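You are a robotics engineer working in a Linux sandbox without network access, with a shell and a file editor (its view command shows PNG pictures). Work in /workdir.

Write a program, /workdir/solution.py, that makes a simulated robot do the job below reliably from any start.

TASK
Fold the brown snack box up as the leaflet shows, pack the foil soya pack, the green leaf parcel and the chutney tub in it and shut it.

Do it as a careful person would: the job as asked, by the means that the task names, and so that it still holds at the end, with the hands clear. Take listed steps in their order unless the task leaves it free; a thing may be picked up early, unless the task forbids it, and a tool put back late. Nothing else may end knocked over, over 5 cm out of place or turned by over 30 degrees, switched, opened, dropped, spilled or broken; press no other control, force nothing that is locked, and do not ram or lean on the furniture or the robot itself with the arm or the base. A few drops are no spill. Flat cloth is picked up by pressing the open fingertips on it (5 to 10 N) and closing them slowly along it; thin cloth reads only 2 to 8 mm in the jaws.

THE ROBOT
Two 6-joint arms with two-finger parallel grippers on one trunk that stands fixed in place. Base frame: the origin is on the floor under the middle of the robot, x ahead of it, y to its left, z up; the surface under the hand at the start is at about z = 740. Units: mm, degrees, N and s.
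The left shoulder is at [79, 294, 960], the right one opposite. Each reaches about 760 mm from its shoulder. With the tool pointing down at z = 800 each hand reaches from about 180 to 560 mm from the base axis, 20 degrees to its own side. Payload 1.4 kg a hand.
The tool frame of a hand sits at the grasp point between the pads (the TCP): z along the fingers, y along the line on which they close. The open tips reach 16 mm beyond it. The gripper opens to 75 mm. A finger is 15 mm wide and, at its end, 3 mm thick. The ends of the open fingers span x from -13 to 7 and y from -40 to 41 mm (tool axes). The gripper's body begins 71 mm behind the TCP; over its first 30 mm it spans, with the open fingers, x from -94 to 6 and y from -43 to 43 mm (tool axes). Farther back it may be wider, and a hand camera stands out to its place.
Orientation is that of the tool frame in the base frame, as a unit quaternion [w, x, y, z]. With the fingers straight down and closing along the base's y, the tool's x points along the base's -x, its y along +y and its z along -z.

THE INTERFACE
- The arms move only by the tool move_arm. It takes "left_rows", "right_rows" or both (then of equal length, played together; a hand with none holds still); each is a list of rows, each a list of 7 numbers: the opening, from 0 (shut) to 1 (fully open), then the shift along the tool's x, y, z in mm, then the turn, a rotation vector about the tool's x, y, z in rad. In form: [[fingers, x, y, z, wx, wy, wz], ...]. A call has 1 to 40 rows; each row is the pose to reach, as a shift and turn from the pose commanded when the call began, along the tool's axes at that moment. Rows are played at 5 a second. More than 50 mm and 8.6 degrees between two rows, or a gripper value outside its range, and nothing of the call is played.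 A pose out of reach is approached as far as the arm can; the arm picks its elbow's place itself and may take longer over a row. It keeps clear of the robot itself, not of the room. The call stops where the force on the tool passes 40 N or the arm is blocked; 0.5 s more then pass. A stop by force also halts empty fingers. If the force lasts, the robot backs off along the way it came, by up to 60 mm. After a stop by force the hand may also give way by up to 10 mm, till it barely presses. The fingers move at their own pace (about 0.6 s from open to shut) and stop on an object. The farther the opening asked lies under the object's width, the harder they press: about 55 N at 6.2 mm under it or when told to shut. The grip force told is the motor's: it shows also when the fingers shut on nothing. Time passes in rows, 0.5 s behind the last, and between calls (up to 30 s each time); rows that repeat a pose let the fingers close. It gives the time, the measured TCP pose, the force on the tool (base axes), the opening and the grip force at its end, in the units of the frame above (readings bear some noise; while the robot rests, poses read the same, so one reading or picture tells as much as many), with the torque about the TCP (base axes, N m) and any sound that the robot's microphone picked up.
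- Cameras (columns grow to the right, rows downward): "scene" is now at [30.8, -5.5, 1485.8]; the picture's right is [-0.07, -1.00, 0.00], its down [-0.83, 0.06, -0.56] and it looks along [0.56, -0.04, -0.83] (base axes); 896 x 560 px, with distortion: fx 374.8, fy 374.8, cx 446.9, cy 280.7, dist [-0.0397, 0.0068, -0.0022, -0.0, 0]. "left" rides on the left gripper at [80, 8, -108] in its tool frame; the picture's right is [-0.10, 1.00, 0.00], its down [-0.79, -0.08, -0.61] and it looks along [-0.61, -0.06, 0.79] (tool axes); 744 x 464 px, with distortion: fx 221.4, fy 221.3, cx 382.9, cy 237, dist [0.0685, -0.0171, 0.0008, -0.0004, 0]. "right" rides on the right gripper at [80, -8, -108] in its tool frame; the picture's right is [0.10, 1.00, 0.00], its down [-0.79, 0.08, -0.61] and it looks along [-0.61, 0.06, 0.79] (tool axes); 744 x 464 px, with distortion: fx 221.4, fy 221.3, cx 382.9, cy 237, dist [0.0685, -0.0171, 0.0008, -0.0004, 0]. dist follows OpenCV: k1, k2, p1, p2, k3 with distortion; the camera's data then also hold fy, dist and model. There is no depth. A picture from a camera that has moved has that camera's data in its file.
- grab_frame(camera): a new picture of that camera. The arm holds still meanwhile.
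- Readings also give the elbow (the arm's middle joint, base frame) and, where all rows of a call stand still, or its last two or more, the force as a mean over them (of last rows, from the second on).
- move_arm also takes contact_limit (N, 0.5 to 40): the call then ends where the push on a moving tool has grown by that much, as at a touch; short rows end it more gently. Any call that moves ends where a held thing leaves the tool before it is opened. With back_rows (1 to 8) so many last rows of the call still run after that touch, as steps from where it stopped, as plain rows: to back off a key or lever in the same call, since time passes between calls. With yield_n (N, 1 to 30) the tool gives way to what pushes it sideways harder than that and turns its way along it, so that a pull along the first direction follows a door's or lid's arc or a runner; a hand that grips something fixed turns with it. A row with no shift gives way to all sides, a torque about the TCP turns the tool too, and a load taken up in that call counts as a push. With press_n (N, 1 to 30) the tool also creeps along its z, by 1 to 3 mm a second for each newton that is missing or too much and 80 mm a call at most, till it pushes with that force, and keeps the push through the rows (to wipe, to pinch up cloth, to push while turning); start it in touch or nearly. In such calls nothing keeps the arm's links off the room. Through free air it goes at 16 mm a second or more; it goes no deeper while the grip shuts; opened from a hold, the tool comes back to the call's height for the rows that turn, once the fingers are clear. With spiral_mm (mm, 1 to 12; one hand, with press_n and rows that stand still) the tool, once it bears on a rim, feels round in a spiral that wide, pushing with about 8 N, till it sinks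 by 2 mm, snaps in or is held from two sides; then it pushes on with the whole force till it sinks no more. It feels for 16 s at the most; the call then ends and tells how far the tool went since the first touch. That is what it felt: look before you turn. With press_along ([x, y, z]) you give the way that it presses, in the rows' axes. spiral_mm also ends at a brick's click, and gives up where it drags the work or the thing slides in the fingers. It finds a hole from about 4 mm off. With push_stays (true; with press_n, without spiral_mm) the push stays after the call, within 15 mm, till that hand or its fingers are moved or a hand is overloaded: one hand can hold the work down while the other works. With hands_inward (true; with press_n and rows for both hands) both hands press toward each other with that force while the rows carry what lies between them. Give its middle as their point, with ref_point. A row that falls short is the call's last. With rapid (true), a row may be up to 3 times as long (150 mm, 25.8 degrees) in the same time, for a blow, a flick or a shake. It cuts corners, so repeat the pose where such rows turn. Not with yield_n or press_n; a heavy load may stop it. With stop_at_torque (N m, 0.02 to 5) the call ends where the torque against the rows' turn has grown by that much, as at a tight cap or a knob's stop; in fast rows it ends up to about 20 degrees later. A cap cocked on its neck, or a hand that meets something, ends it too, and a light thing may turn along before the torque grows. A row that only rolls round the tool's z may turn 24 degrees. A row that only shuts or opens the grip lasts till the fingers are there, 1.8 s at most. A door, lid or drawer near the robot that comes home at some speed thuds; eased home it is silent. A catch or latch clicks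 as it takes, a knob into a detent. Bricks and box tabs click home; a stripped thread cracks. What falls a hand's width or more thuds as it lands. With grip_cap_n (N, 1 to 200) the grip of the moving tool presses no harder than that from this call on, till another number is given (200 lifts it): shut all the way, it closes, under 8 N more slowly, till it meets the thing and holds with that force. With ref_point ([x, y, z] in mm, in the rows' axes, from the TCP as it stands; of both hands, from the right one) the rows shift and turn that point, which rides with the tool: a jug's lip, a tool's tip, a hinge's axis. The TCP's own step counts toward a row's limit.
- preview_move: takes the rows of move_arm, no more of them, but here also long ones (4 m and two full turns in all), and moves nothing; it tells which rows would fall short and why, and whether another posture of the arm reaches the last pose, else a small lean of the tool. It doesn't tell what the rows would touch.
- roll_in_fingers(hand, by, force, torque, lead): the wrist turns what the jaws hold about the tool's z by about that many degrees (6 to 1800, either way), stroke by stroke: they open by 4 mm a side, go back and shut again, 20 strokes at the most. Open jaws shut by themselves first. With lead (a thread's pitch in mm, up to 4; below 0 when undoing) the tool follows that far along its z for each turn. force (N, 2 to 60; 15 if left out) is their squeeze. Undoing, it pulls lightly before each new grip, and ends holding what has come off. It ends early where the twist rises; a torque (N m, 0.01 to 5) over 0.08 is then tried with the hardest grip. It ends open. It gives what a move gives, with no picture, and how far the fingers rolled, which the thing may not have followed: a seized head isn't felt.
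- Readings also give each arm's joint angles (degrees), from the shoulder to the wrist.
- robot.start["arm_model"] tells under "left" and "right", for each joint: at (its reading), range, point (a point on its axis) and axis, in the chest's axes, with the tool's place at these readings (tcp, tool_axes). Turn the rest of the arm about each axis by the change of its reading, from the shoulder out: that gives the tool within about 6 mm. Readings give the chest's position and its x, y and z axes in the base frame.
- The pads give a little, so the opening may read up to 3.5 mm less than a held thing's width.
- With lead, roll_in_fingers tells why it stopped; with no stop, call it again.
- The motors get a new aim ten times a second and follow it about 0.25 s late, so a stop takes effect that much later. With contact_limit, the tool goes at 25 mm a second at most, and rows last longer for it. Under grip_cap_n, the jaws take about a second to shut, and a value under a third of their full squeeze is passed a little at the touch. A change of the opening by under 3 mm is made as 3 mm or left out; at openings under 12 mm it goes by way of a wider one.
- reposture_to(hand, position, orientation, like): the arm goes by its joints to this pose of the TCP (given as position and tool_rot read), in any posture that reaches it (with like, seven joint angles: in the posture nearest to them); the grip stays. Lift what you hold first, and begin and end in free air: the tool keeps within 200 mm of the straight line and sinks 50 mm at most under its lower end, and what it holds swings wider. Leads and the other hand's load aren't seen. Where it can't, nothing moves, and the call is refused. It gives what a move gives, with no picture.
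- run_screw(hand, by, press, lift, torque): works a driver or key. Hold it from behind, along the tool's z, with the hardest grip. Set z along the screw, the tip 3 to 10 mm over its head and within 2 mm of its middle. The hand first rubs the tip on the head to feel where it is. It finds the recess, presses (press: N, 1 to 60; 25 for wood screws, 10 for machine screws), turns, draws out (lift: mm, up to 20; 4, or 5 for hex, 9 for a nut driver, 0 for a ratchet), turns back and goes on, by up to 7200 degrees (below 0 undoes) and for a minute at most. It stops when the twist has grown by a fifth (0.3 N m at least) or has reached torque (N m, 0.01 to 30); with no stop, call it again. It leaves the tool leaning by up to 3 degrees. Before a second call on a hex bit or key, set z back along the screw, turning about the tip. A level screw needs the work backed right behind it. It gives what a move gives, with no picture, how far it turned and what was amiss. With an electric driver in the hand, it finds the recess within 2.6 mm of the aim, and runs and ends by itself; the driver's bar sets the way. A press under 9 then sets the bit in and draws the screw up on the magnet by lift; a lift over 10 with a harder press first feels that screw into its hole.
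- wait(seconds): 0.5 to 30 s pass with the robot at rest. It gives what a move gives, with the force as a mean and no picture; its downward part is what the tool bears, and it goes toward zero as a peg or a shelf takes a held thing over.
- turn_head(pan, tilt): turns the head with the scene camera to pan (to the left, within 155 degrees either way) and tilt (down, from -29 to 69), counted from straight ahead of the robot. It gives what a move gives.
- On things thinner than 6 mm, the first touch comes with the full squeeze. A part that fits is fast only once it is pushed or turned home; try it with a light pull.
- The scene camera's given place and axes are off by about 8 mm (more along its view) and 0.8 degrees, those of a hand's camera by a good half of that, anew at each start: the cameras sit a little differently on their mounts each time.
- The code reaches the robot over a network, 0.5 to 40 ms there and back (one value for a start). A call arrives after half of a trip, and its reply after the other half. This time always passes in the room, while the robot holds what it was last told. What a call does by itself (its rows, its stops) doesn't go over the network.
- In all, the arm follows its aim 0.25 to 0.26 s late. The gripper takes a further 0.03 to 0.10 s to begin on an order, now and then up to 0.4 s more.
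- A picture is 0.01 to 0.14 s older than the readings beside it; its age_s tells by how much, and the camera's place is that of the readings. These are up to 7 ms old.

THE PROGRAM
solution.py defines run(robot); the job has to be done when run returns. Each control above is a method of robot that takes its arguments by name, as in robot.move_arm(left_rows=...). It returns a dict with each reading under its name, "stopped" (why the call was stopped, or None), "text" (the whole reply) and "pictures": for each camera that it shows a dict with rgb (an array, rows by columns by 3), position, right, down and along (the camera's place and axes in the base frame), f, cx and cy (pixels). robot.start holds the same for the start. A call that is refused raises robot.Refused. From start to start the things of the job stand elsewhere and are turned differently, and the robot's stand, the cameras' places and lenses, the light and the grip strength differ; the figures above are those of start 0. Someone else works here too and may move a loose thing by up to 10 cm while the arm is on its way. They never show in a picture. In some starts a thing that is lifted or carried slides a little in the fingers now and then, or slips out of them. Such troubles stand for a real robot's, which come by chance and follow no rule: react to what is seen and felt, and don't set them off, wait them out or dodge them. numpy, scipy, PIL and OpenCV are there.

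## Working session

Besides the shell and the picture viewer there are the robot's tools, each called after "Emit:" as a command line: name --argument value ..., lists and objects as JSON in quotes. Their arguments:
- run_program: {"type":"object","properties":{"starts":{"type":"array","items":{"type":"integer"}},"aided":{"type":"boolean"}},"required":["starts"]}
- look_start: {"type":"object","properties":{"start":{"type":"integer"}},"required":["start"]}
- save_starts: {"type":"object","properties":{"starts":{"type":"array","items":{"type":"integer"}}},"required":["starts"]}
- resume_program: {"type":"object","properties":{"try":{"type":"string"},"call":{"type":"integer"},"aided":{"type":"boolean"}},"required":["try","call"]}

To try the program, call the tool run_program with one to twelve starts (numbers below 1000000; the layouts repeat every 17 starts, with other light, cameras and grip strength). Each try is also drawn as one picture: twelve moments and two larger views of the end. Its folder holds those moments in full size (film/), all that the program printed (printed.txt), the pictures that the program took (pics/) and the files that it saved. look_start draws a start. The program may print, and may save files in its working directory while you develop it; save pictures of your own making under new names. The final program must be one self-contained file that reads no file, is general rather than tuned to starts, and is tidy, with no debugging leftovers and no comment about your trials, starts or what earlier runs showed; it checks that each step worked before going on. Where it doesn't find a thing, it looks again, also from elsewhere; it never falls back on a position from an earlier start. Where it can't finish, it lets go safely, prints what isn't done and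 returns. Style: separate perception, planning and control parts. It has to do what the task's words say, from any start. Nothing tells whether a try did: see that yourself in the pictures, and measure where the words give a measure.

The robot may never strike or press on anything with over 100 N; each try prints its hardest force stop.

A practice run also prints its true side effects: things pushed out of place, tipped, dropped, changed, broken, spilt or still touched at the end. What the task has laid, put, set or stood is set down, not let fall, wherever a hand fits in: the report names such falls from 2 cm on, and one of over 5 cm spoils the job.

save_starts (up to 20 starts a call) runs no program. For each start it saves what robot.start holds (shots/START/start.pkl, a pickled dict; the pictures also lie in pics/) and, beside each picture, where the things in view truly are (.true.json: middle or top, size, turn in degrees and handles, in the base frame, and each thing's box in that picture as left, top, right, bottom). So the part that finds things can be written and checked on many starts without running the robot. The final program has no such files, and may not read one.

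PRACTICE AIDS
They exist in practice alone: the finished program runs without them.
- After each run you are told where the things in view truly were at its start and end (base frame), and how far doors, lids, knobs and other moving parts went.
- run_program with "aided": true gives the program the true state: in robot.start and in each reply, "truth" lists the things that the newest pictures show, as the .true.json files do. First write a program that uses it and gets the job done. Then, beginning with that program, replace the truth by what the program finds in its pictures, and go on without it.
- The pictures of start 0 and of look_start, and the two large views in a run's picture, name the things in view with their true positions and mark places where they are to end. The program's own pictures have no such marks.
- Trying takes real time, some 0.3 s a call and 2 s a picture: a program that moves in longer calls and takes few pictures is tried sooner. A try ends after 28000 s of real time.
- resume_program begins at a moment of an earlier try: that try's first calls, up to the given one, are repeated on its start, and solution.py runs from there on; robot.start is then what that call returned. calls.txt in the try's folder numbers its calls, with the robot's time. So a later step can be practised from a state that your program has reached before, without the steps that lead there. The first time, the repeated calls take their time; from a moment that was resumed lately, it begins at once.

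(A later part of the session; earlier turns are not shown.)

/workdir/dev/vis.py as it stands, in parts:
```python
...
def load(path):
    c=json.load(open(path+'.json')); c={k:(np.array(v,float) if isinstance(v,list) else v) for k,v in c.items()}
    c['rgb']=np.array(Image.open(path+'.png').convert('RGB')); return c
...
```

View /workdir/pics/a.png

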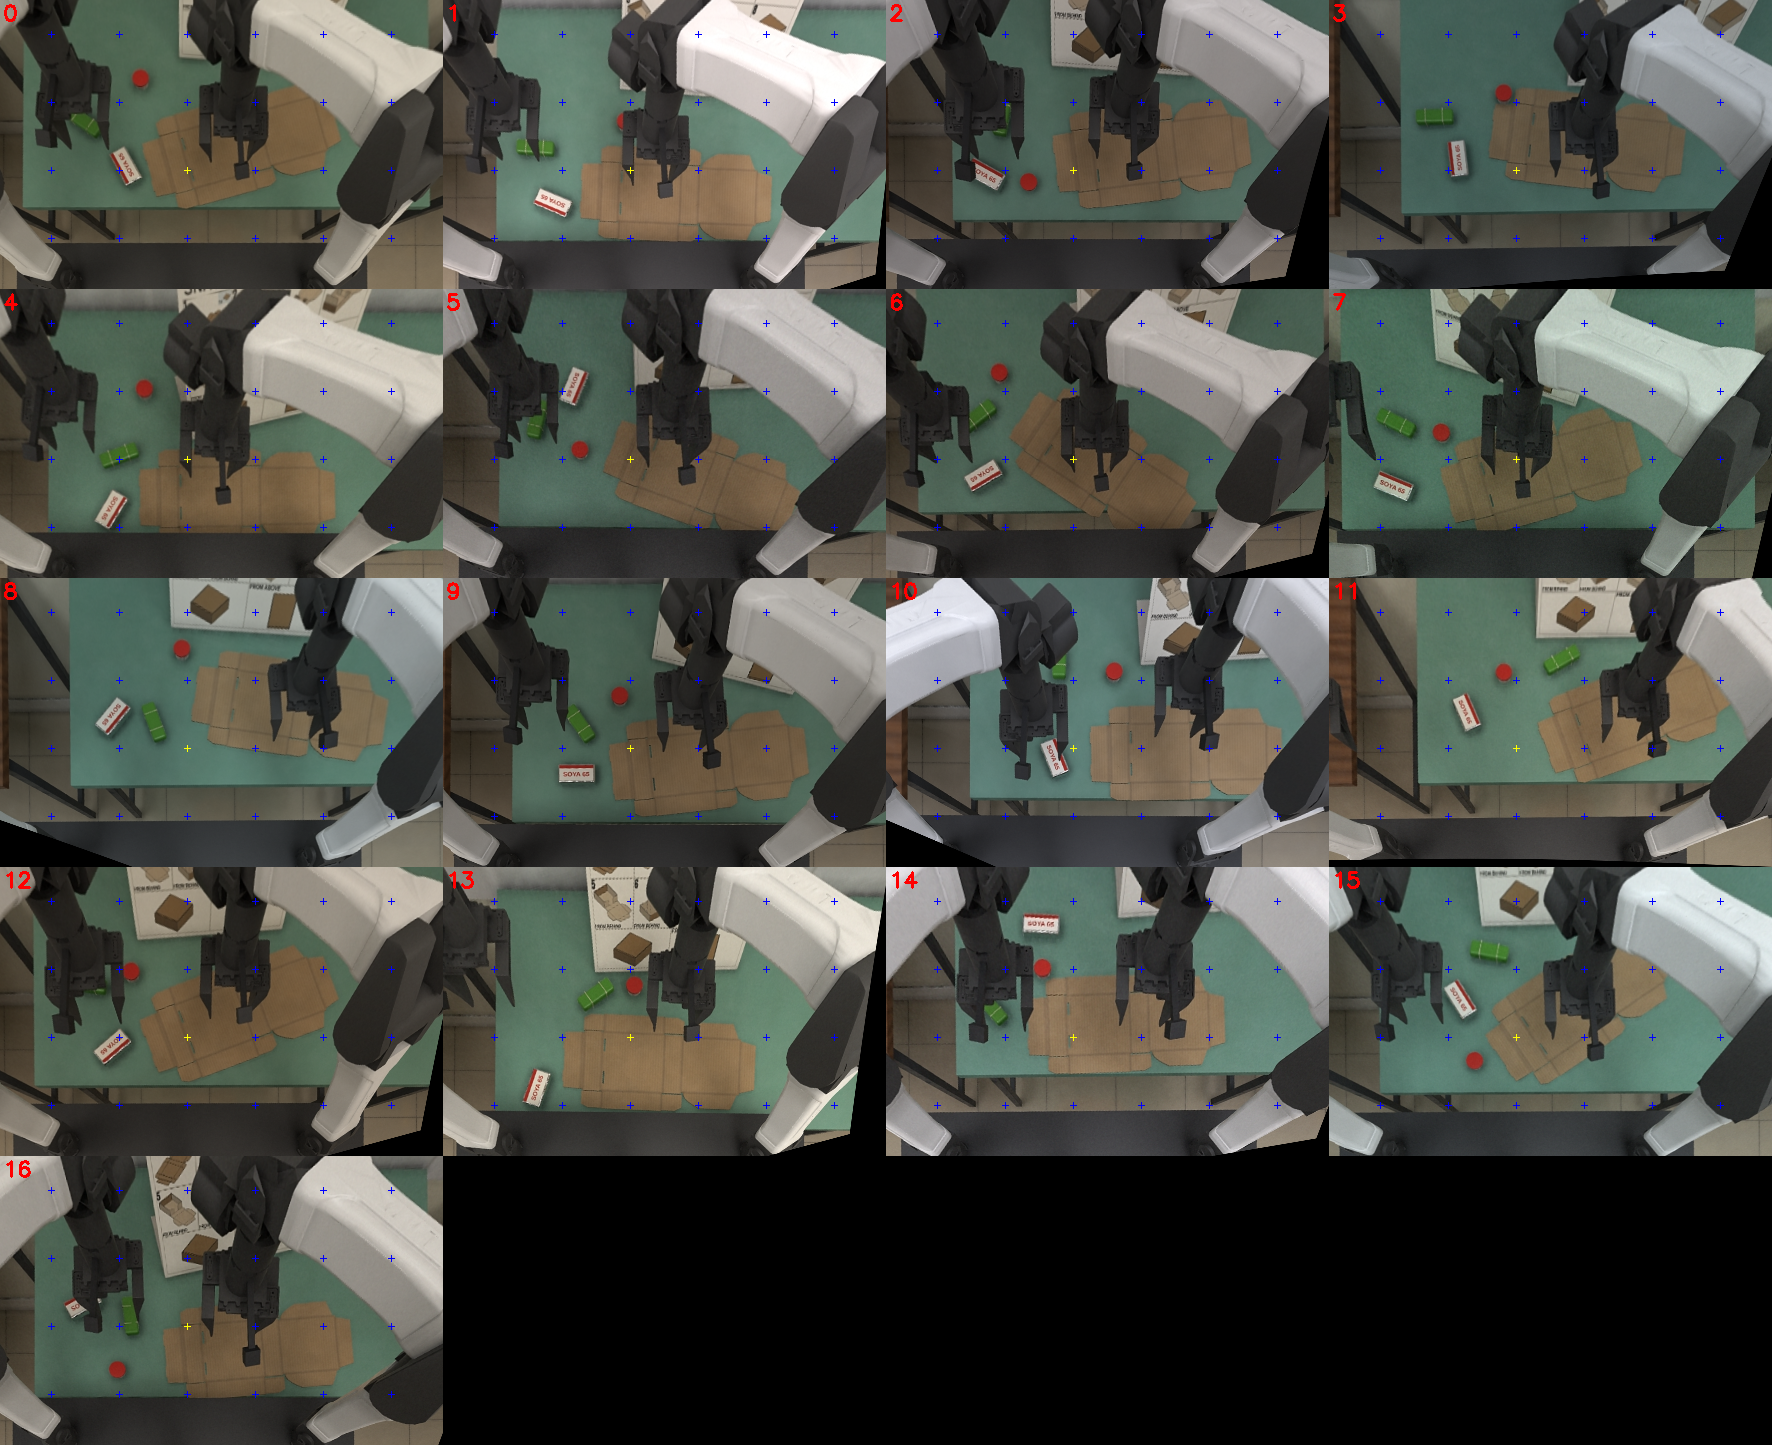

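```bash
cd /workdir; ls; ls dev runs; cat dev/lib0.py
```

```text
dev
pics
runs
shots
solution.py
start0
dev:
cal.pkl
cal.py
e1.py
e2.py
e3.py
e4.py
e5.py
fake.py
lib0.py
log.pkl
maps.py
mont.py
pnp.py
shots.pkl
vis.py

runs:
002_start4
003_start1
004_start1
005_start1
006_start1
007_start1
008_start1
009_start4
010_start4
011_start4
012_start1
012_start13
012_start7
import numpy as np, json, pickle
from scipy.spatial.transform import Rotation as Rot
import cv2
def q2R(q): return Rot.from_quat([q[1],q[2],q[3],q[0]]).as_matrix()
def R2q(R):
    q=Rot.from_matrix(R).as_quat(); return [float(q[3]),float(q[0]),float(q[1]),float(q[2])]
def rot(axis,deg):
    a=np.array(axis,float); return Rot.from_rotvec(a/np.linalg.norm(a)*np.radians(deg)).as_matrix()
X,Y,Z=np.eye(3)
DOWN=np.diag([-1.,1,-1])
np.set_printoptions(precision=1,suppress=True,linewidth=200)
class Arms:
    def __init__(s,robot):
        s.r=robot; s.last=robot.start
        s.p={h:np.array(s.last[h+'_position'],float) for h in('left','right')}
        s.R={h:q2R(s.last[h+'_tool_rot']) for h in('left','right')}
        s.g={h:min(1,max(0,s.last[h+'_gripper_width']/75)) for h in('left','right')}
    def pos(s,h): return np.array(s.last[h+'_position'],float)
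    def ori(s,h): return q2R(s.last[h+'_tool_rot'])
    def force(s,h): return np.array(s.last[h+'_ft_force'],float)
    def rep(s,h,p,R):
        s.last=s.r.reposture_to(hand=h,position=[float(x) for x in p],orientation=R2q(R)); s.p[h]=np.array(p,float); s.R[h]=R
        s.show(h)
    def show(s,h,tag=''):
        e=np.degrees(Rot.from_matrix(s.ori(h)@s.R[h].T).as_rotvec())
        print(tag,'t',s.last['t'],h,'cmd',s.p[h],'err',s.pos(h)-s.p[h],'rerr',e,'F',s.force(h),'w',s.last[h+'_gripper_width'],'q',np.array(s.last[h+'_joint angles']),s.last['stopped'])
    def go(s,step=30,turn=7,hold=0,**kw):
        tg={h:kw.pop(h) for h in('left','right') if h in kw}
        n=1
        for h,(p,R,g) in tg.items():
            n=max(n,int(np.ceil(np.linalg.norm(np.array(p)-s.p[h])/step)),int(np.ceil(np.degrees(Rot.from_matrix(s.R[h].T@R).magnitude())/turn)))
        paths={}
        for h,(p,R,g) in tg.items():
            w=Rot.from_matrix(s.R[h].T@R).as_rotvec()
            paths[h]=[(s.p[h]+(np.array(p)-s.p[h])*i/n,s.R[h]@Rot.from_rotvec(w*i/n).as_matrix(),g) for i in list(range(1,n+1))+[n]*hold]
        return s.play(paths,**kw)
    def play(s,paths,**kw):
        n=len(next(iter(paths.values())))
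        for a in range(0,n,40):
            args={}
            for h,path in paths.items():
                args[h+'_rows']=[[float(g)]+[float(v) for v in s.R[h].T@(p-s.p[h])]+[float(v) for v in Rot.from_matrix(s.R[h].T@R).as_rotvec()] for p,R,g in path[a:a+40]]
            s.last=s.r.move_arm(**args,**kw)
            for h,path in paths.items():
                s.p[h],s.R[h],s.g[h]=path[a:a+40][-1]
                s.show(h)
                if s.last['stopped']: s.p[h],s.R[h]=s.pos(h),s.ori(h)
            if s.last['stopped']: break
        return s.last
def tool(yaw,lean=0,tilt=0):
    a=np.radians(lean)
    return rot([-np.sin(a),np.cos(a),0],tilt)@rot(Z,yaw)@DOWN
SH={'right side':'RS','left side':'LS','right front ear':'RFE','left front ear':'LFE','right back ear':'RBE','left back ear':'LBE','front wall':'FW','wall top':'WT','inner wall':'IW','back wall':'BW','lid':'LID','right lid wing':'RW','left lid wing':'LW','lid flap':'FL'}
def tr(r,tag=''):
    T={t['name']:t for t in r.get('truth',[])}
    b=T.get('brown snack box')
    print('   ',tag,'box',b and (b['centre'],b['yaw'],b['tilt']),' '.join(f"{v}={T['brown snack box '+k]['now']:.0f}" for k,v in SH.items() if 'brown snack box '+k in T and abs(T['brown snack box '+k]['now'])>0.5))
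def boxframe(r):
    T={t['name']:t for t in r['truth']}; b=T['brown snack box']
    th=b['yaw']+180; th=(th+180)%360-180
    Rb=rot(Z,th); o=np.array([b['centre'][0],b['centre'][1],740.])
    return (lambda u,v,z:o+Rb@np.array([u,v,z],float)),th
def tip(p,R,g=0,off=(0,0,16)): return (np.array(p)-R@np.array(off,float),R,g)
def _show(s,h,tag=''):
    print(h[0],'t',s.last['t'],'cmd',s.p[h],'err',s.pos(h)-s.p[h],'F',s.force(h),'w',s.last[h+'_gripper_width'],s.last['stopped'] or '',[ (k,v) for k,v in s.last.items() if 'sound' in k or 'short' in k or 'hear' in k] or '')
Arms.show=_show
LIM=np.array([[-148,173],[-88,118],[2,175],[-88,88],[2,178],[-118,118]],float)
def ik(h,p,R):
    s=1 if h=='left' else -1
    W=np.asarray(p)-166.3*R[:,2]-44*R[:,0]-[60,300*s,960]
    az=np.arctan2(W[1],W[0]); er=np.array([np.cos(az),np.sin(az),0]); el=np.cross(Z,er)
    zt=R[:,2]; lat=np.arcsin(np.clip(zt@el,-1,1)); d=zt-(zt@el)*el; d/=np.linalg.norm(d)
    J=W-74*d; r,z=J@er-20,J[2]; D=np.hypot(r,z)
    a,b=264,252.2
    Dc=min(D,a+b-1e-6)
    q2=90-np.degrees(np.arctan2(z,r)+np.arccos((a*a+Dc*Dc-b*b)/(2*a*Dc)))
    q3=13.77+180-np.degrees(np.arccos((a*a+b*b-Dc*Dc)/(2*a*b)))
    q4=np.degrees(np.arctan2(d@er,d[2]))%360-q2-q3
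    x0=np.cross(el,d); q6=np.degrees(np.arctan2(np.cross(x0,R[:,0])@zt,x0@R[:,0]))
    q=np.array([-s*np.degrees(az),q2,q3,q4,90+s*np.degrees(lat),-s*q6])
    return q,min(np.min(q-LIM[:,0]),np.min(LIM[:,1]-q),(a+b-D)/2)
def chain(h,q):
    s=1 if h=='left' else -1
    az=np.radians(-s*q[0]); er=np.array([np.cos(az),np.sin(az),0]); el=np.cross(Z,er)
    dirn=lambda a: er*np.sin(np.radians(a))+Z*np.cos(np.radians(a))
    b=np.array([60,300*s,960.]); sh=b+20*er; e=sh+264*dirn(q[1]); J=e+252.2*dirn(q[1]+q[2]-13.77); d=dirn(q[1]+q[2]+q[3]); W=J+74*d
    x0=np.cross(el,d); lat=np.radians(s*(q[4]-90)); zt=d*np.cos(lat)+el*np.sin(lat)
    a=np.radians(-s*q[5]); xt=x0*np.cos(a)+np.cross(zt,x0)*np.sin(a)
    R=np.stack([xt,np.cross(zt,xt),zt],1)
    return W+166.3*zt+44*xt,R,np.array([b,sh,e,J,W,W]),np.array([-s*Z,el,el,el,-s*x0,-s*zt])
def jac(h,q,pt):
    _,_,P,A=chain(h,q); return np.hstack([np.cross(A,(pt-P)/1000),A]).T
LOG=[]
def _show2(s,h,tag=''):
    LOG.append(dict(h=h,p=s.p[h].copy(),R=s.R[h].copy(),r={k:v for k,v in s.last.items() if k!='pictures'}))
    pickle.dump(LOG,open('log.pkl','wb'))
    if s.last['stopped']: print(h,s.last['t'],s.last['stopped'])
Arms.show=_show2
KP=np.array([80,80,80,10,10,10.])
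def ftip(h,p,R,F,g=0,off=(0,0,16)):
    q=ik(h,np.array(p)-R@np.array(off,float),R)[0]
    dq=np.degrees(jac(h,q,np.array(p))[:3].T@np.array(F,float)/KP)
    c=chain(h,q+dq); return c[0],c[1],g
def fest(A,h,off=(0,0,16)):
    q=ik(h,A.pos(h),A.ori(h))[0]; tau=np.radians(ik(h,A.p[h],A.R[h])[0]-q)*KP
    w=1/np.array([.5,1.4,1.1,.07,.07,.07]); J=jac(h,q,A.pos(h)+A.ori(h)@np.array(off,float))[:3].T
    return np.linalg.lstsq(J*w[:,None],tau*w,rcond=None)[0]
def _show3(s,h,tag=''):
    _show2(s,h)
    for k,v in s.last.items():
        if not k.startswith(('left_','right_','chest','head','left joints','right joints')) and k not in('stopped','text','t','truth','pictures'): print('!',s.last['t'],k,v)
Arms.show=_show3
def ang(r,k):
    for t in r['truth']:
        if SH.get(t['name'].replace('brown snack box ',''))==k: return t['now']
    return float('nan')
```

```bash
cd /workdir/dev; cat e4.py; cat fake.py; cat vis.py pnp.py mont.py
```

```text
def run(robot):
    A=Arms(robot)
    B,th=boxframe(robot.start); Rb=rot(Z,th)
    A.rep('right',B(110,0,100),tool(th+90))
    V=0
    def go(lean,w,F,z=3,u=70,g=None,show=True,**kw):
        E=np.array((0,w/2+1.5,16.))
        r=A.go(right=ftip('right',B(u,V,z),tool(th+90,th,lean),[0,0,-F],w/75 if g is None else g,E),step=8,turn=2,hold=1,**kw)
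        E=np.array((0,r['right_gripper_width']/2+1.5,16.))
        p=Rb.T@(A.pos('right')+A.ori('right')@E-B(0,0,0)); p2=Rb.T@(A.pos('right')+A.ori('right')@(E*[1,-1,1])-B(0,0,0))
        if show: print(f"{lean},{w:.0f} {p[::2]} {p2[::2]} w{r['right_gripper_width']} g{r['right_grip_force']} Fz{A.force('right')[2]} a{ang(r,'LS')}")
    N=25
    for top in (16,24,32,32,32):
        B,th=boxframe(A.last); Rb=rot(Z,th)
        go(4,75,0,12,show=False);go(4,75,0,0,show=False);go(5,75,N)
        a0=np.radians(ang(A.last,'LS')); h=54*np.sin(a0); d=15
        w=d+54*np.cos(a0)
        go(5,w,N,g=0,grip_cap_n=14,show=False);go(5,w,N,g=0,show=False);go(2,w,N,g=0)
        for lean in range(8,top+1,8):
            for a in np.arange(a0,2.5,0.01):
                e=np.array([d+54*np.cos(a),54*np.sin(a)]); w=np.sqrt(max(e@e-h*h,1))
                if np.degrees(np.arctan2(e[1],e[0])-np.arctan2(h,w))>lean: break
            go(-lean,w,N,g=0)
        go(-lean,75,N,show=False)
        go(-lean,75,0,z=6,show=False);go(-lean,75,0,z=30,u=80,show=False)
        tr(A.last,'rel')
import sys,pickle,json,runpy,io,contextlib
from lib0 import *
from scipy.spatial.distance import cdist
def seg(a,b,r0,r1,n): return [list(np.array(a)*(1-t)+np.array(b)*t)+[r0*(1-t)+r1*t] for t in np.linspace(0,1,n)]
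def spheres(h,p,R,g):
    S=[];w=37.5*g
    for s in(-1,1):
        S+=seg([0,s*(w+1.5),12],[-8,s*(w+15),-58],5,16,7)+seg([-20,s*(w+5),-12],[-75,s*(w+12),-60],6,15,5)+[[-42,s*(w+14),-58,16]]
    for x in(-12,-44,-76):
        for y in(-26,0,26): S.append([x,y,-86,19])
    S+=seg([-44,0,-120],[-44,0,-180],34,34,3)+seg([0,0,-125],[70,0,-120],10,10,4)+[[88,0,-118,24]]
    S=np.array(S,float); S[:,:3]=p+S[:,:3]@R.T
    s=1 if h=='left' else -1
    q,_=ik(h,p,R); az=np.radians(-s*q[0]); er=np.array([np.cos(az),np.sin(az),0])
    dirn=lambda a: er*np.sin(np.radians(a))+Z*np.cos(np.radians(a))
    sh=np.array([60,300*s,960])+20*er; el=sh+264*dirn(q[1]); J=el+252.2*dirn(q[1]+q[2]-13.77); W=J+74*dirn(q[1:4].sum())
    A=seg(J,W+45*dirn(q[1:4].sum()-90),42,36,3)+seg(el+55*dirn(q[1]+q[2]-90),J,45,40,6)+seg(sh,el,45,50,5)
    return np.vstack([S,A])
def clear(L,Rr):
    a,b=spheres('left',*L),spheres('right',*Rr)
    return (cdist(a[:,:3],b[:,:3])-a[:,3:]-b[:,3]).min()
def plate(h,p,R,g):
    a=spheres(h,p,R,g)[:-5]
    d=np.hypot(np.maximum(a[:,0]-150,0),np.maximum(np.abs(a[:,2]-888)-10,0))-a[:,3]
    return d.min()
class Fake:
    class Refused(Exception): pass
    def __init__(s,n):
        s.start=pickle.load(open(f'/workdir/shots/{n}/start.pkl','rb'))
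        s.start['truth']=json.load(open(f'/workdir/shots/{n}/pics/000_scene.true.json'))['things']
        s.c={h:(np.array(s.start[h+'_position']),q2R(s.start[h+'_tool_rot']),1) for h in('left','right')}; s.n=0
    def rd(s):
        s.n+=1
        d=dict(s.start)
        for h,(p,R,g) in s.c.items(): d[h+'_position']=list(p); d[h+'_tool_rot']=R2q(R); d[h+'_gripper_width']=75*g
        return d
    def chk(s,L):
        m=np.array([[ik('left',*c['left'][:2])[1],ik('right',*c['right'][:2])[1],clear(c['left'],c['right']),min(plate(h,*c[h]) for h in c)] for c in L]).min(0)
        if min(m[:2])<3 or min(m[2:])<12:
            import traceback
            ln=[f.line for f in traceback.extract_stack() if f.name=='run'][-1]
            print('call',s.n+1,'ikL,ikR,clear,plate',m,ln[:110],file=sys.stderr)
    def reposture_to(s,hand,position,orientation,**k):
        s.c[hand]=(np.array(position),q2R(orientation),s.c[hand][2]); s.chk([s.c]); return s.rd()
    def move_arm(s,left_rows=None,right_rows=None,**k):
        L=[]
        for i in range(len(left_rows or right_rows)):
            c=dict(s.c)
            for h,rows in(('left',left_rows),('right',right_rows)):
                if rows:
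                    p,R,g=s.c[h]; r=np.array(rows[i]); c[h]=(p+R@r[1:4],R@Rot.from_rotvec(r[4:]).as_matrix(),r[0])
            L.append(c)
        s.chk(L); s.c=L[-1]; return s.rd()
    def wait(s,**k): return s.rd()
    def grab_frame(s,**k): return s.rd()
    def turn_head(s,**k): return s.rd()
if __name__=='__main__':
    f=Fake(int(sys.argv[1]))
    with contextlib.redirect_stdout(io.StringIO()):
        runpy.run_path('/workdir/solution.py')['run'](f)
    print('calls',f.n)
import numpy as np, cv2, json
from PIL import Image
def load(path):
    c=json.load(open(path+'.json')); c={k:(np.array(v,float) if isinstance(v,list) else v) for k,v in c.items()}
    c['rgb']=np.array(Image.open(path+'.png').convert('RGB')); return c
def proj(c,P):
    d=np.asarray(P,float)-c['position']; z=d@c['along']; x=d@c['right']/z; y=d@c['down']/z
    k1,k2,p1,p2,k3=c['dist']; r=x*x+y*y; s=1+k1*r+k2*r*r+k3*r**3
    return np.stack([c['f']*(x*s+2*p1*x*y+p2*(r+2*x*x))+c['cx'],c['fy']*(y*s+p1*(r+2*y*y)+2*p2*x*y)+c['cy']],-1)
from lib0 import *
from vis import *
from scipy.ndimage import map_coordinates
from scipy.optimize import least_squares
half=[(0,202.5),(30,202.5),(33,205.5),(62,205.5),(65,202.5),(81,202.5),(84,151.5),(88,147.7),(128,147.7),(139,128),(139,-128),(128,-147.7),(90,-147.7),None,(123,-200),(123,-293),(82,-309),None,(77,-318),(65,-362),(0,-362)]
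def outline(step=4):
    P=[];N=[];I=[]
    for i,(a,b) in enumerate(zip(half,half[1:])):
        if a is None or b is None: continue
        a,b=np.array(a,float),np.array(b,float);L=np.linalg.norm(b-a)
        if L<12: continue
        t=(b-a)/L
        for s in np.arange(3,L-2.9,step):
            for m in(1,-1): P.append((a+s*t)*[m,1]);N.append(np.array([-t[1],t[0]])*[m,1]);I.append(i)
    return np.array(P),np.array(N),np.array(I)
def truebox(truth):
    M={'RS':(-86.7,0),'LS':(86.7,0),'FW':(0,91.5),'WT':(0,144.5),'IW':(0,151.5),'BW':(0,-91.5),'LID':(0,-145),'FL':(0,-318)}
    a=[];b=[]
    for t in truth:
        k=SH.get(t['name'].replace('brown snack box ',''))
        if k in M: a.append(M[k]);b.append(t['pivot'][:2])
        if t['name']=='brown snack box': a.append((0,0));b.append(t['centre'][:2])
    a=np.array(a)@[1,1j];b=np.array(b)@[1,1j]
    r=np.sum((b-b.mean())*np.conj(a-a.mean()));r/=abs(r);o=b.mean()-r*a.mean()
    return np.array([o.real,o.imag,740]),np.degrees(np.angle(r))
def moved(c,x):
    R=Rot.from_rotvec(np.radians(x[3:])).as_matrix(); d=dict(c); d['position']=c['position']+x[:3]
    for k in('right','down','along'): d[k]=R@c[k]
    return d
def fit(c,o,th,x0=None):
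    P,N,I=outline(); Rb=rot(Z,th); P=o+np.c_[P,np.zeros(len(P))]@Rb.T; N=np.c_[N,np.zeros(len(P))]@Rb.T
    P[:,2]+=3*(np.sum((c['position']-P)*N,1)<0)
    im=cv2.GaussianBlur(c['rgb'].astype(np.float32),(0,0),0.7); f=(im[...,0]-im[...,1])/(im[...,0]+im[...,1]+20)
    x=np.zeros(6) if x0 is None else x0
    for rng in(30,20,10,6,5,5):
        d=moved(c,x); uv=proj(d,P); n=proj(d,P+N)-uv; t=proj(d,P+np.cross(Z,N))-uv; t/=np.linalg.norm(t,axis=1)[:,None]
        n-=t*np.sum(n*t,1)[:,None]; sc=np.linalg.norm(n,axis=1); n/=sc[:,None]
        s=np.arange(-rng,rng+.1,.5); Q=uv[:,None]+n[:,None]*s[None,:,None]
        F=map_coordinates(f,[Q[...,1],Q[...,0]],order=1,cval=0)
        a,b=F[:,:-12],F[:,12:]; sco=np.where((a>.05)&(b<-.05),(F[:,4:-8]-F[:,8:-4]),0); k=sco.argmax(1); i=np.arange(len(P))
        ok=(sco[i,k]>.05)&(((P-d['position'])@d['along'])/np.linalg.norm(P-d['position'],axis=1)>.45)
        W=np.clip((F[i[:,None],k[:,None]+np.arange(13)]-b[i,k][:,None])/(a[i,k]-b[i,k]+1e-9)[:,None],0,1)
        e=s[k]+(W.sum(1)-.5)*.5; T=uv+n*e[:,None]
        res=lambda x:np.r_[np.sum((proj(moved(c,x),P[ok])-T[ok])*n[ok],1),x/[20,20,20,8,8,8]]
        x=least_squares(res,x,loss='cauchy',f_scale=rng/10).x
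    r=res(x)[:-6]
    return x,r,-r/sc[ok],I[ok],T[ok]
if __name__=='__main__':
    out={};E={}
    for s in(13,1,7):
        S=pickle.load(open(f'../runs/012_start{s}/shots.pkl','rb')); o,th=truebox(sum([x['truth'] for x in S],[]))
        for x in S:
            c=x['pic']; d,r,e,I,T=fit(c,o,th); x['d']=d; h=x['cam']
            if h!='scene':
                for a,b in zip(I,e): E.setdefault(a,[]).append(b)
                p=np.array(x['r'][h+'_position']);R=q2R(x['r'][h+'_tool_rot']);D=Rot.from_rotvec(np.radians(d[3:])).as_matrix()
                te=c['position']+d[:3]+D@(p+16*R[:,2]-c['position'])-p-16*R[:,2]
                if s==13: print(s,h[0],len(r),f'{np.median(abs(r)):.2f}',d,'tip',te,'tool',R.T@te,R.T@d[3:])
            else: print(s,h,len(r),np.median(abs(r)),d)
        out[s]=S
    pickle.dump(out,open('cal.pkl','wb'))
    print({half[k]:round(float(np.median(v)),1) for k,v in sorted(E.items())})
import sys
from PIL import Image, ImageDraw
# usage: mont.py out cols scale [crop=l,t,r,b] [flip] files...
out,cols,sc=sys.argv[1],int(sys.argv[2]),float(sys.argv[3]); fs=sys.argv[4:]
crop=None;flip=False
while fs[0].startswith('crop=') or fs[0]=='flip':
    if fs[0]=='flip': flip=True
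    else: crop=tuple(map(int,fs[0][5:].split(',')))
    fs=fs[1:]
ims=[]
for f in fs:
    im=Image.open(f).convert('RGB')
    if crop: im=im.crop(crop)
    if flip: im=im.rotate(180)
    im=im.resize((int(im.width*sc),int(im.height*sc)),Image.LANCZOS)
    ImageDraw.Draw(im).text((3,3),f.split('/')[-1][:-4],fill=(255,255,0))
    ims.append(im)
W=max(i.width for i in ims);H=max(i.height for i in ims)
M=Image.new('RGB',(W*cols,H*((len(ims)+cols-1)//cols)))
for k,i in enumerate(ims): M.paste(i,((k%cols)*W,(k//cols)*H))
M.save(out)
```

View /workdir/start0/pics/000_scene.png

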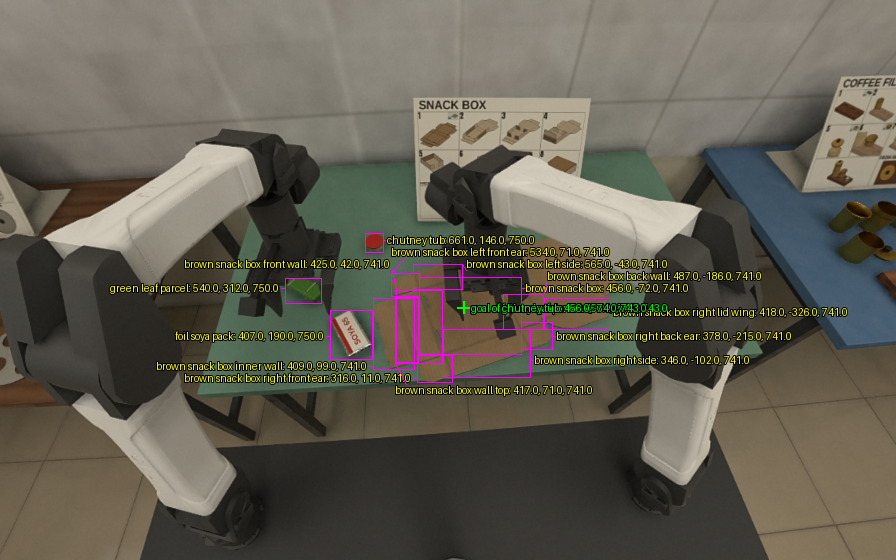

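```bash
cd /workdir; python -c "
import json
d=json.load(open('shots/1/pics/000_scene.true.json'))
for k,v in d.items():
    if k!='things': print(k,v)
for t in d['things']: print(t)
"; ls pics runs/012_start1 runs/012_start1/pics runs/002_start4/pics; cat dev/cal.py dev/e5.py
```

```text
time_s 0.0
{'name': 'brown snack box', 'centre': [335.0, -58.0, 741.0], 'size': [173.0, 183.0, 3.0], 'yaw': 178.0, 'tilt': 0, 'foot_top_z': [740.0, 743.0], 'box': [479, 258, 586, 365]}
{'name': 'foil soya pack', 'centre': [301.0, 226.0, 750.0], 'size': [106.0, 54.0, 21.0], 'yaw': 67.0, 'tilt': 0, 'foot_top_z': [740.0, 761.0], 'box': [371, 255, 425, 304]}
{'name': 'brown snack box inside', 'top': [334.0, -59.0, 743.0], 'size': [146.0, 146.0], 'yaw': 178.0}
{'name': 'green leaf parcel', 'centre': [465.0, 278.0, 750.0], 'size': [110.0, 40.0, 21.0], 'yaw': -94.0, 'tilt': 0, 'foot_top_z': [740.0, 761.0], 'box': [379, 195, 429, 225]}
{'name': 'chutney tub', 'centre': [539.0, 15.0, 750.0], 'size': [48.0, 48.0, 21.0], 'yaw': -43.0, 'tilt': 0, 'foot_top_z': [740.0, 761.0], 'box': [515, 204, 526, 223]}
{'name': 'brown snack box right side', 'centre': [221.0, -53.0, 741.0], 'moves': 'turns', 'axis': [0.04, 1.0, 0.0], 'pivot': [248.0, -54.0, 741.0], 'now': 0.0, 'shut_open': [90.0, 0.0], 'box': [471, 331, 567, 389]}
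{'name': 'brown snack box right front ear', 'centre': [227.0, 65.0, 741.0], 'handles': [[232.0, 87.0, 741.0]], 'moves': 'turns', 'axis': [1.0, -0.04, 0.0], 'pivot': [225.0, 35.0, 741.0], 'now': -0.0, 'shut_open': [90.0, 0.0], 'box': [444, 322, 480, 354]}
{'name': 'brown snack box front wall', 'centre': [339.0, 61.0, 741.0], 'moves': 'turns', 'axis': [1.0, -0.04, 0.0], 'pivot': [338.0, 34.0, 741.0], 'now': -0.0, 'shut_open': [90.0, 0.0], 'box': [453, 250, 505, 330]}
{'name': 'brown snack box right back ear', 'centre': [217.0, -170.0, 741.0], 'handles': [[220.0, -193.0, 741.0]], 'moves': 'turns', 'axis': [-1.0, 0.04, 0.0], 'pivot': [217.0, -141.0, 741.0], 'now': 0.0, 'shut_open': [90.0, 0.0], 'box': [561, 364, 598, 396]}
{'name': 'brown snack box wall top', 'centre': [341.0, 90.0, 741.0], 'moves': 'turns', 'axis': [1.0, -0.04, 0.0], 'pivot': [341.0, 87.0, 741.0], 'now': -0.0, 'shut_open': [90.0, 0.0], 'box': [450, 251, 481, 320]}
{'name': 'brown snack box back wall', 'centre': [330.0, -176.0, 741.0], 'moves': 'turns', 'axis': [-1.0, 0.04, 0.0], 'pivot': [331.0, -149.0, 741.0], 'now': -0.0, 'shut_open': [90.0, 0.0], 'box': [569, 290, 614, 374]}
{'name': 'brown snack box inner wall', 'centre': [342.0, 120.0, 741.0], 'handles': [[343.0, 138.0, 741.0]], 'moves': 'turns', 'axis': [1.0, -0.04, 0.0], 'pivot': [341.0, 94.0, 741.0], 'now': -0.0, 'shut_open': [90.0, 0.0], 'box': [427, 244, 479, 318]}
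{'name': 'brown snack box left side', 'centre': [448.0, -62.0, 741.0], 'moves': 'turns', 'axis': [-0.04, -1.0, 0.0], 'pivot': [421.0, -61.0, 741.0], 'now': 0.0, 'shut_open': [90.0, 0.0], 'box': [506, 239, 574, 282]}
{'name': 'brown snack box left front ear', 'centre': [452.0, 55.0, 741.0], 'handles': [[443.0, 78.0, 741.0]], 'moves': 'turns', 'axis': [1.0, -0.04, 0.0], 'pivot': [452.0, 26.0, 741.0], 'now': -0.0, 'shut_open': [90.0, 0.0], 'box': [480, 233, 514, 257]}
{'name': 'brown snack box left back ear', 'centre': [443.0, -180.0, 741.0], 'handles': [[431.0, -202.0, 741.0]], 'moves': 'turns', 'axis': [-1.0, 0.04, 0.0], 'pivot': [444.0, -150.0, 741.0], 'now': 0.0, 'shut_open': [90.0, 0.0], 'box': [598, 269, 619, 294]}
{'name': 'brown snack box right lid wing', 'centre': [222.0, -288.0, 741.0], 'handles': [[205.0, -299.0, 741.0]], 'moves': 'turns', 'axis': [0.04, 1.0, 0.0], 'pivot': [243.0, -285.0, 741.0], 'now': 0.0, 'shut_open': [90.0, 0.0], 'box': [599, 372, 684, 425]}
pics:
a.png
b.png
m0.png
m1.png

runs/002_start4/pics:
000_left.json
000_left.png
000_right.json
000_right.png
000_scene.json
000_scene.png
004_scene.json
004_scene.png
006_right.json
006_right.png
008_right.json
008_right.png
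011_right.json
011_right.png
013_right.json
013_right.png
015_right.json
015_right.png
018_right.json
018_right.png
020_right.json
020_right.png
022_right.json
022_right.png
060_left.json
060_left.png
061_right.json
061_right.png
062_scene.json
062_scene.png

runs/012_start1:
calls.txt
film
film.png
log.pkl
pics
printed.txt
shots.pkl
solution.py

runs/012_start1/pics:
000_left.json
000_left.png
000_right.json
000_right.png
000_scene.json
000_scene.png
004_scene.json
004_scene.png
006_left.json
006_left.png
009_left.json
009_left.png
011_left.json
011_left.png
013_left.json
013_left.png
016_left.json
016_left.png
018_left.json
018_left.png
021_left.json
021_left.png
023_left.json
023_left.png
026_left.json
026_left.png
028_left.json
028_left.png
032_right.json
032_right.png
035_right.json
035_right.png
037_right.json
037_right.png
039_right.json
039_right.png
042_right.json
042_right.png
044_right.json
044_right.png
047_right.json
047_right.png
049_right.json
049_right.png
052_right.json
052_right.png
054_right.json
054_right.png
from pnp import *
D=pickle.load(open('cal.pkl','rb'))
def grav(h,q):
    p,R,P,A=chain(h,q)
    C=[((P[1]+P[2])/2,1.4,2),((P[2]+P[3])/2,1.0,3),((P[3]+P[4])/2,.47,4),(P[4],.4,5),(P[4]+70*R[:,2],.7,6)]
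    t=np.zeros(6)
    for c,m,n in C: t[:n]+=np.cross(A[:n],(c-P[:n])/1000)@[0,0,-9.81*m]
    return t
for mode in(0,1):
  for s,S in D.items():
    for h in('left','right'):
        sh=[x for x in S if x['cam']==h]
        def res(x):
            out=[]
            for k in sh:
                c=k['pic'];p=np.array(k['r'][h+'_position']);R=q2R(k['r'][h+'_tool_rot']);q=ik(h,p,R)[0]
                g=grav(h,q)
                p2,R2=chain(h,q+x[:6]+mode*g*x[[12,12,12,13,13,13]])[:2]
                cp=p2+R2@(R.T@(c['position']-p)+x[6:9]); dR=R2@Rot.from_rotvec(np.radians(x[9:12])).as_matrix()@R.T
                out.append(np.r_[cp-c['position']-k['d'][:3],3*(np.degrees(Rot.from_matrix(dR).as_rotvec())-k['d'][3:])])
            return np.r_[np.ravel(out),x[:6]/4,x[6:9]/3,x[9:12]/.4,x[12:]/[1,5]]
        r=least_squares(res,np.zeros(14),loss='soft_l1');e=r.fun[:-14].reshape(-1,6)
        print(s,h[0],r.x[:6],r.x[6:9],r.x[9:12],np.round(r.x[12:],2).tolist(),'rms',np.sqrt((e**2).mean(0)))
print(e)
def run(robot):
    A=Arms(robot)
    PARK={'left':([230,430,980],tool(25)),'right':([230,-430,980],tool(-25))}
    for h in PARK: A.rep(h,*PARK[h])
    robot.turn_head(pan=0,tilt=60)
    shots=[]
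    def snap(c):
        r=robot.grab_frame(camera=c); shots.append(dict(cam=c,pic=r['pictures'][c],r={k:v for k,v in A.last.items() if k!='pictures'},truth=r['truth']))
    snap('scene')
    for h,s in(('left',1),('right',-1)):
        for p,yaw,lean,tilt in [((330,0,860),0,0,0),((330,0,800),0,0,0),((400,0,820),-80,0,0),((380,0,820),-80,180,25),((300,0,820),-80,0,20),((330,80,830),50,0,0),((330,100,850),-20,90,35),((380,-40,830),-130,90,15),((430,50,830),-90,150,20),((330,0,860),0,0,0)]:
            A.go(**{h:([p[0],s*p[1],p[2]],tool(s*yaw,s*lean,tilt),1)},hold=1)
            snap(h)
        A.go(**{h:(*PARK[h],1)})
    pickle.dump(shots,open('shots.pkl','wb'))
```

```bash
cd /workdir; python dev/mont.py pics/a.png 2 1 flip runs/002_start4/pics/0{06,08,11,13,15,18}_right.png
```

```text
(no output)
```

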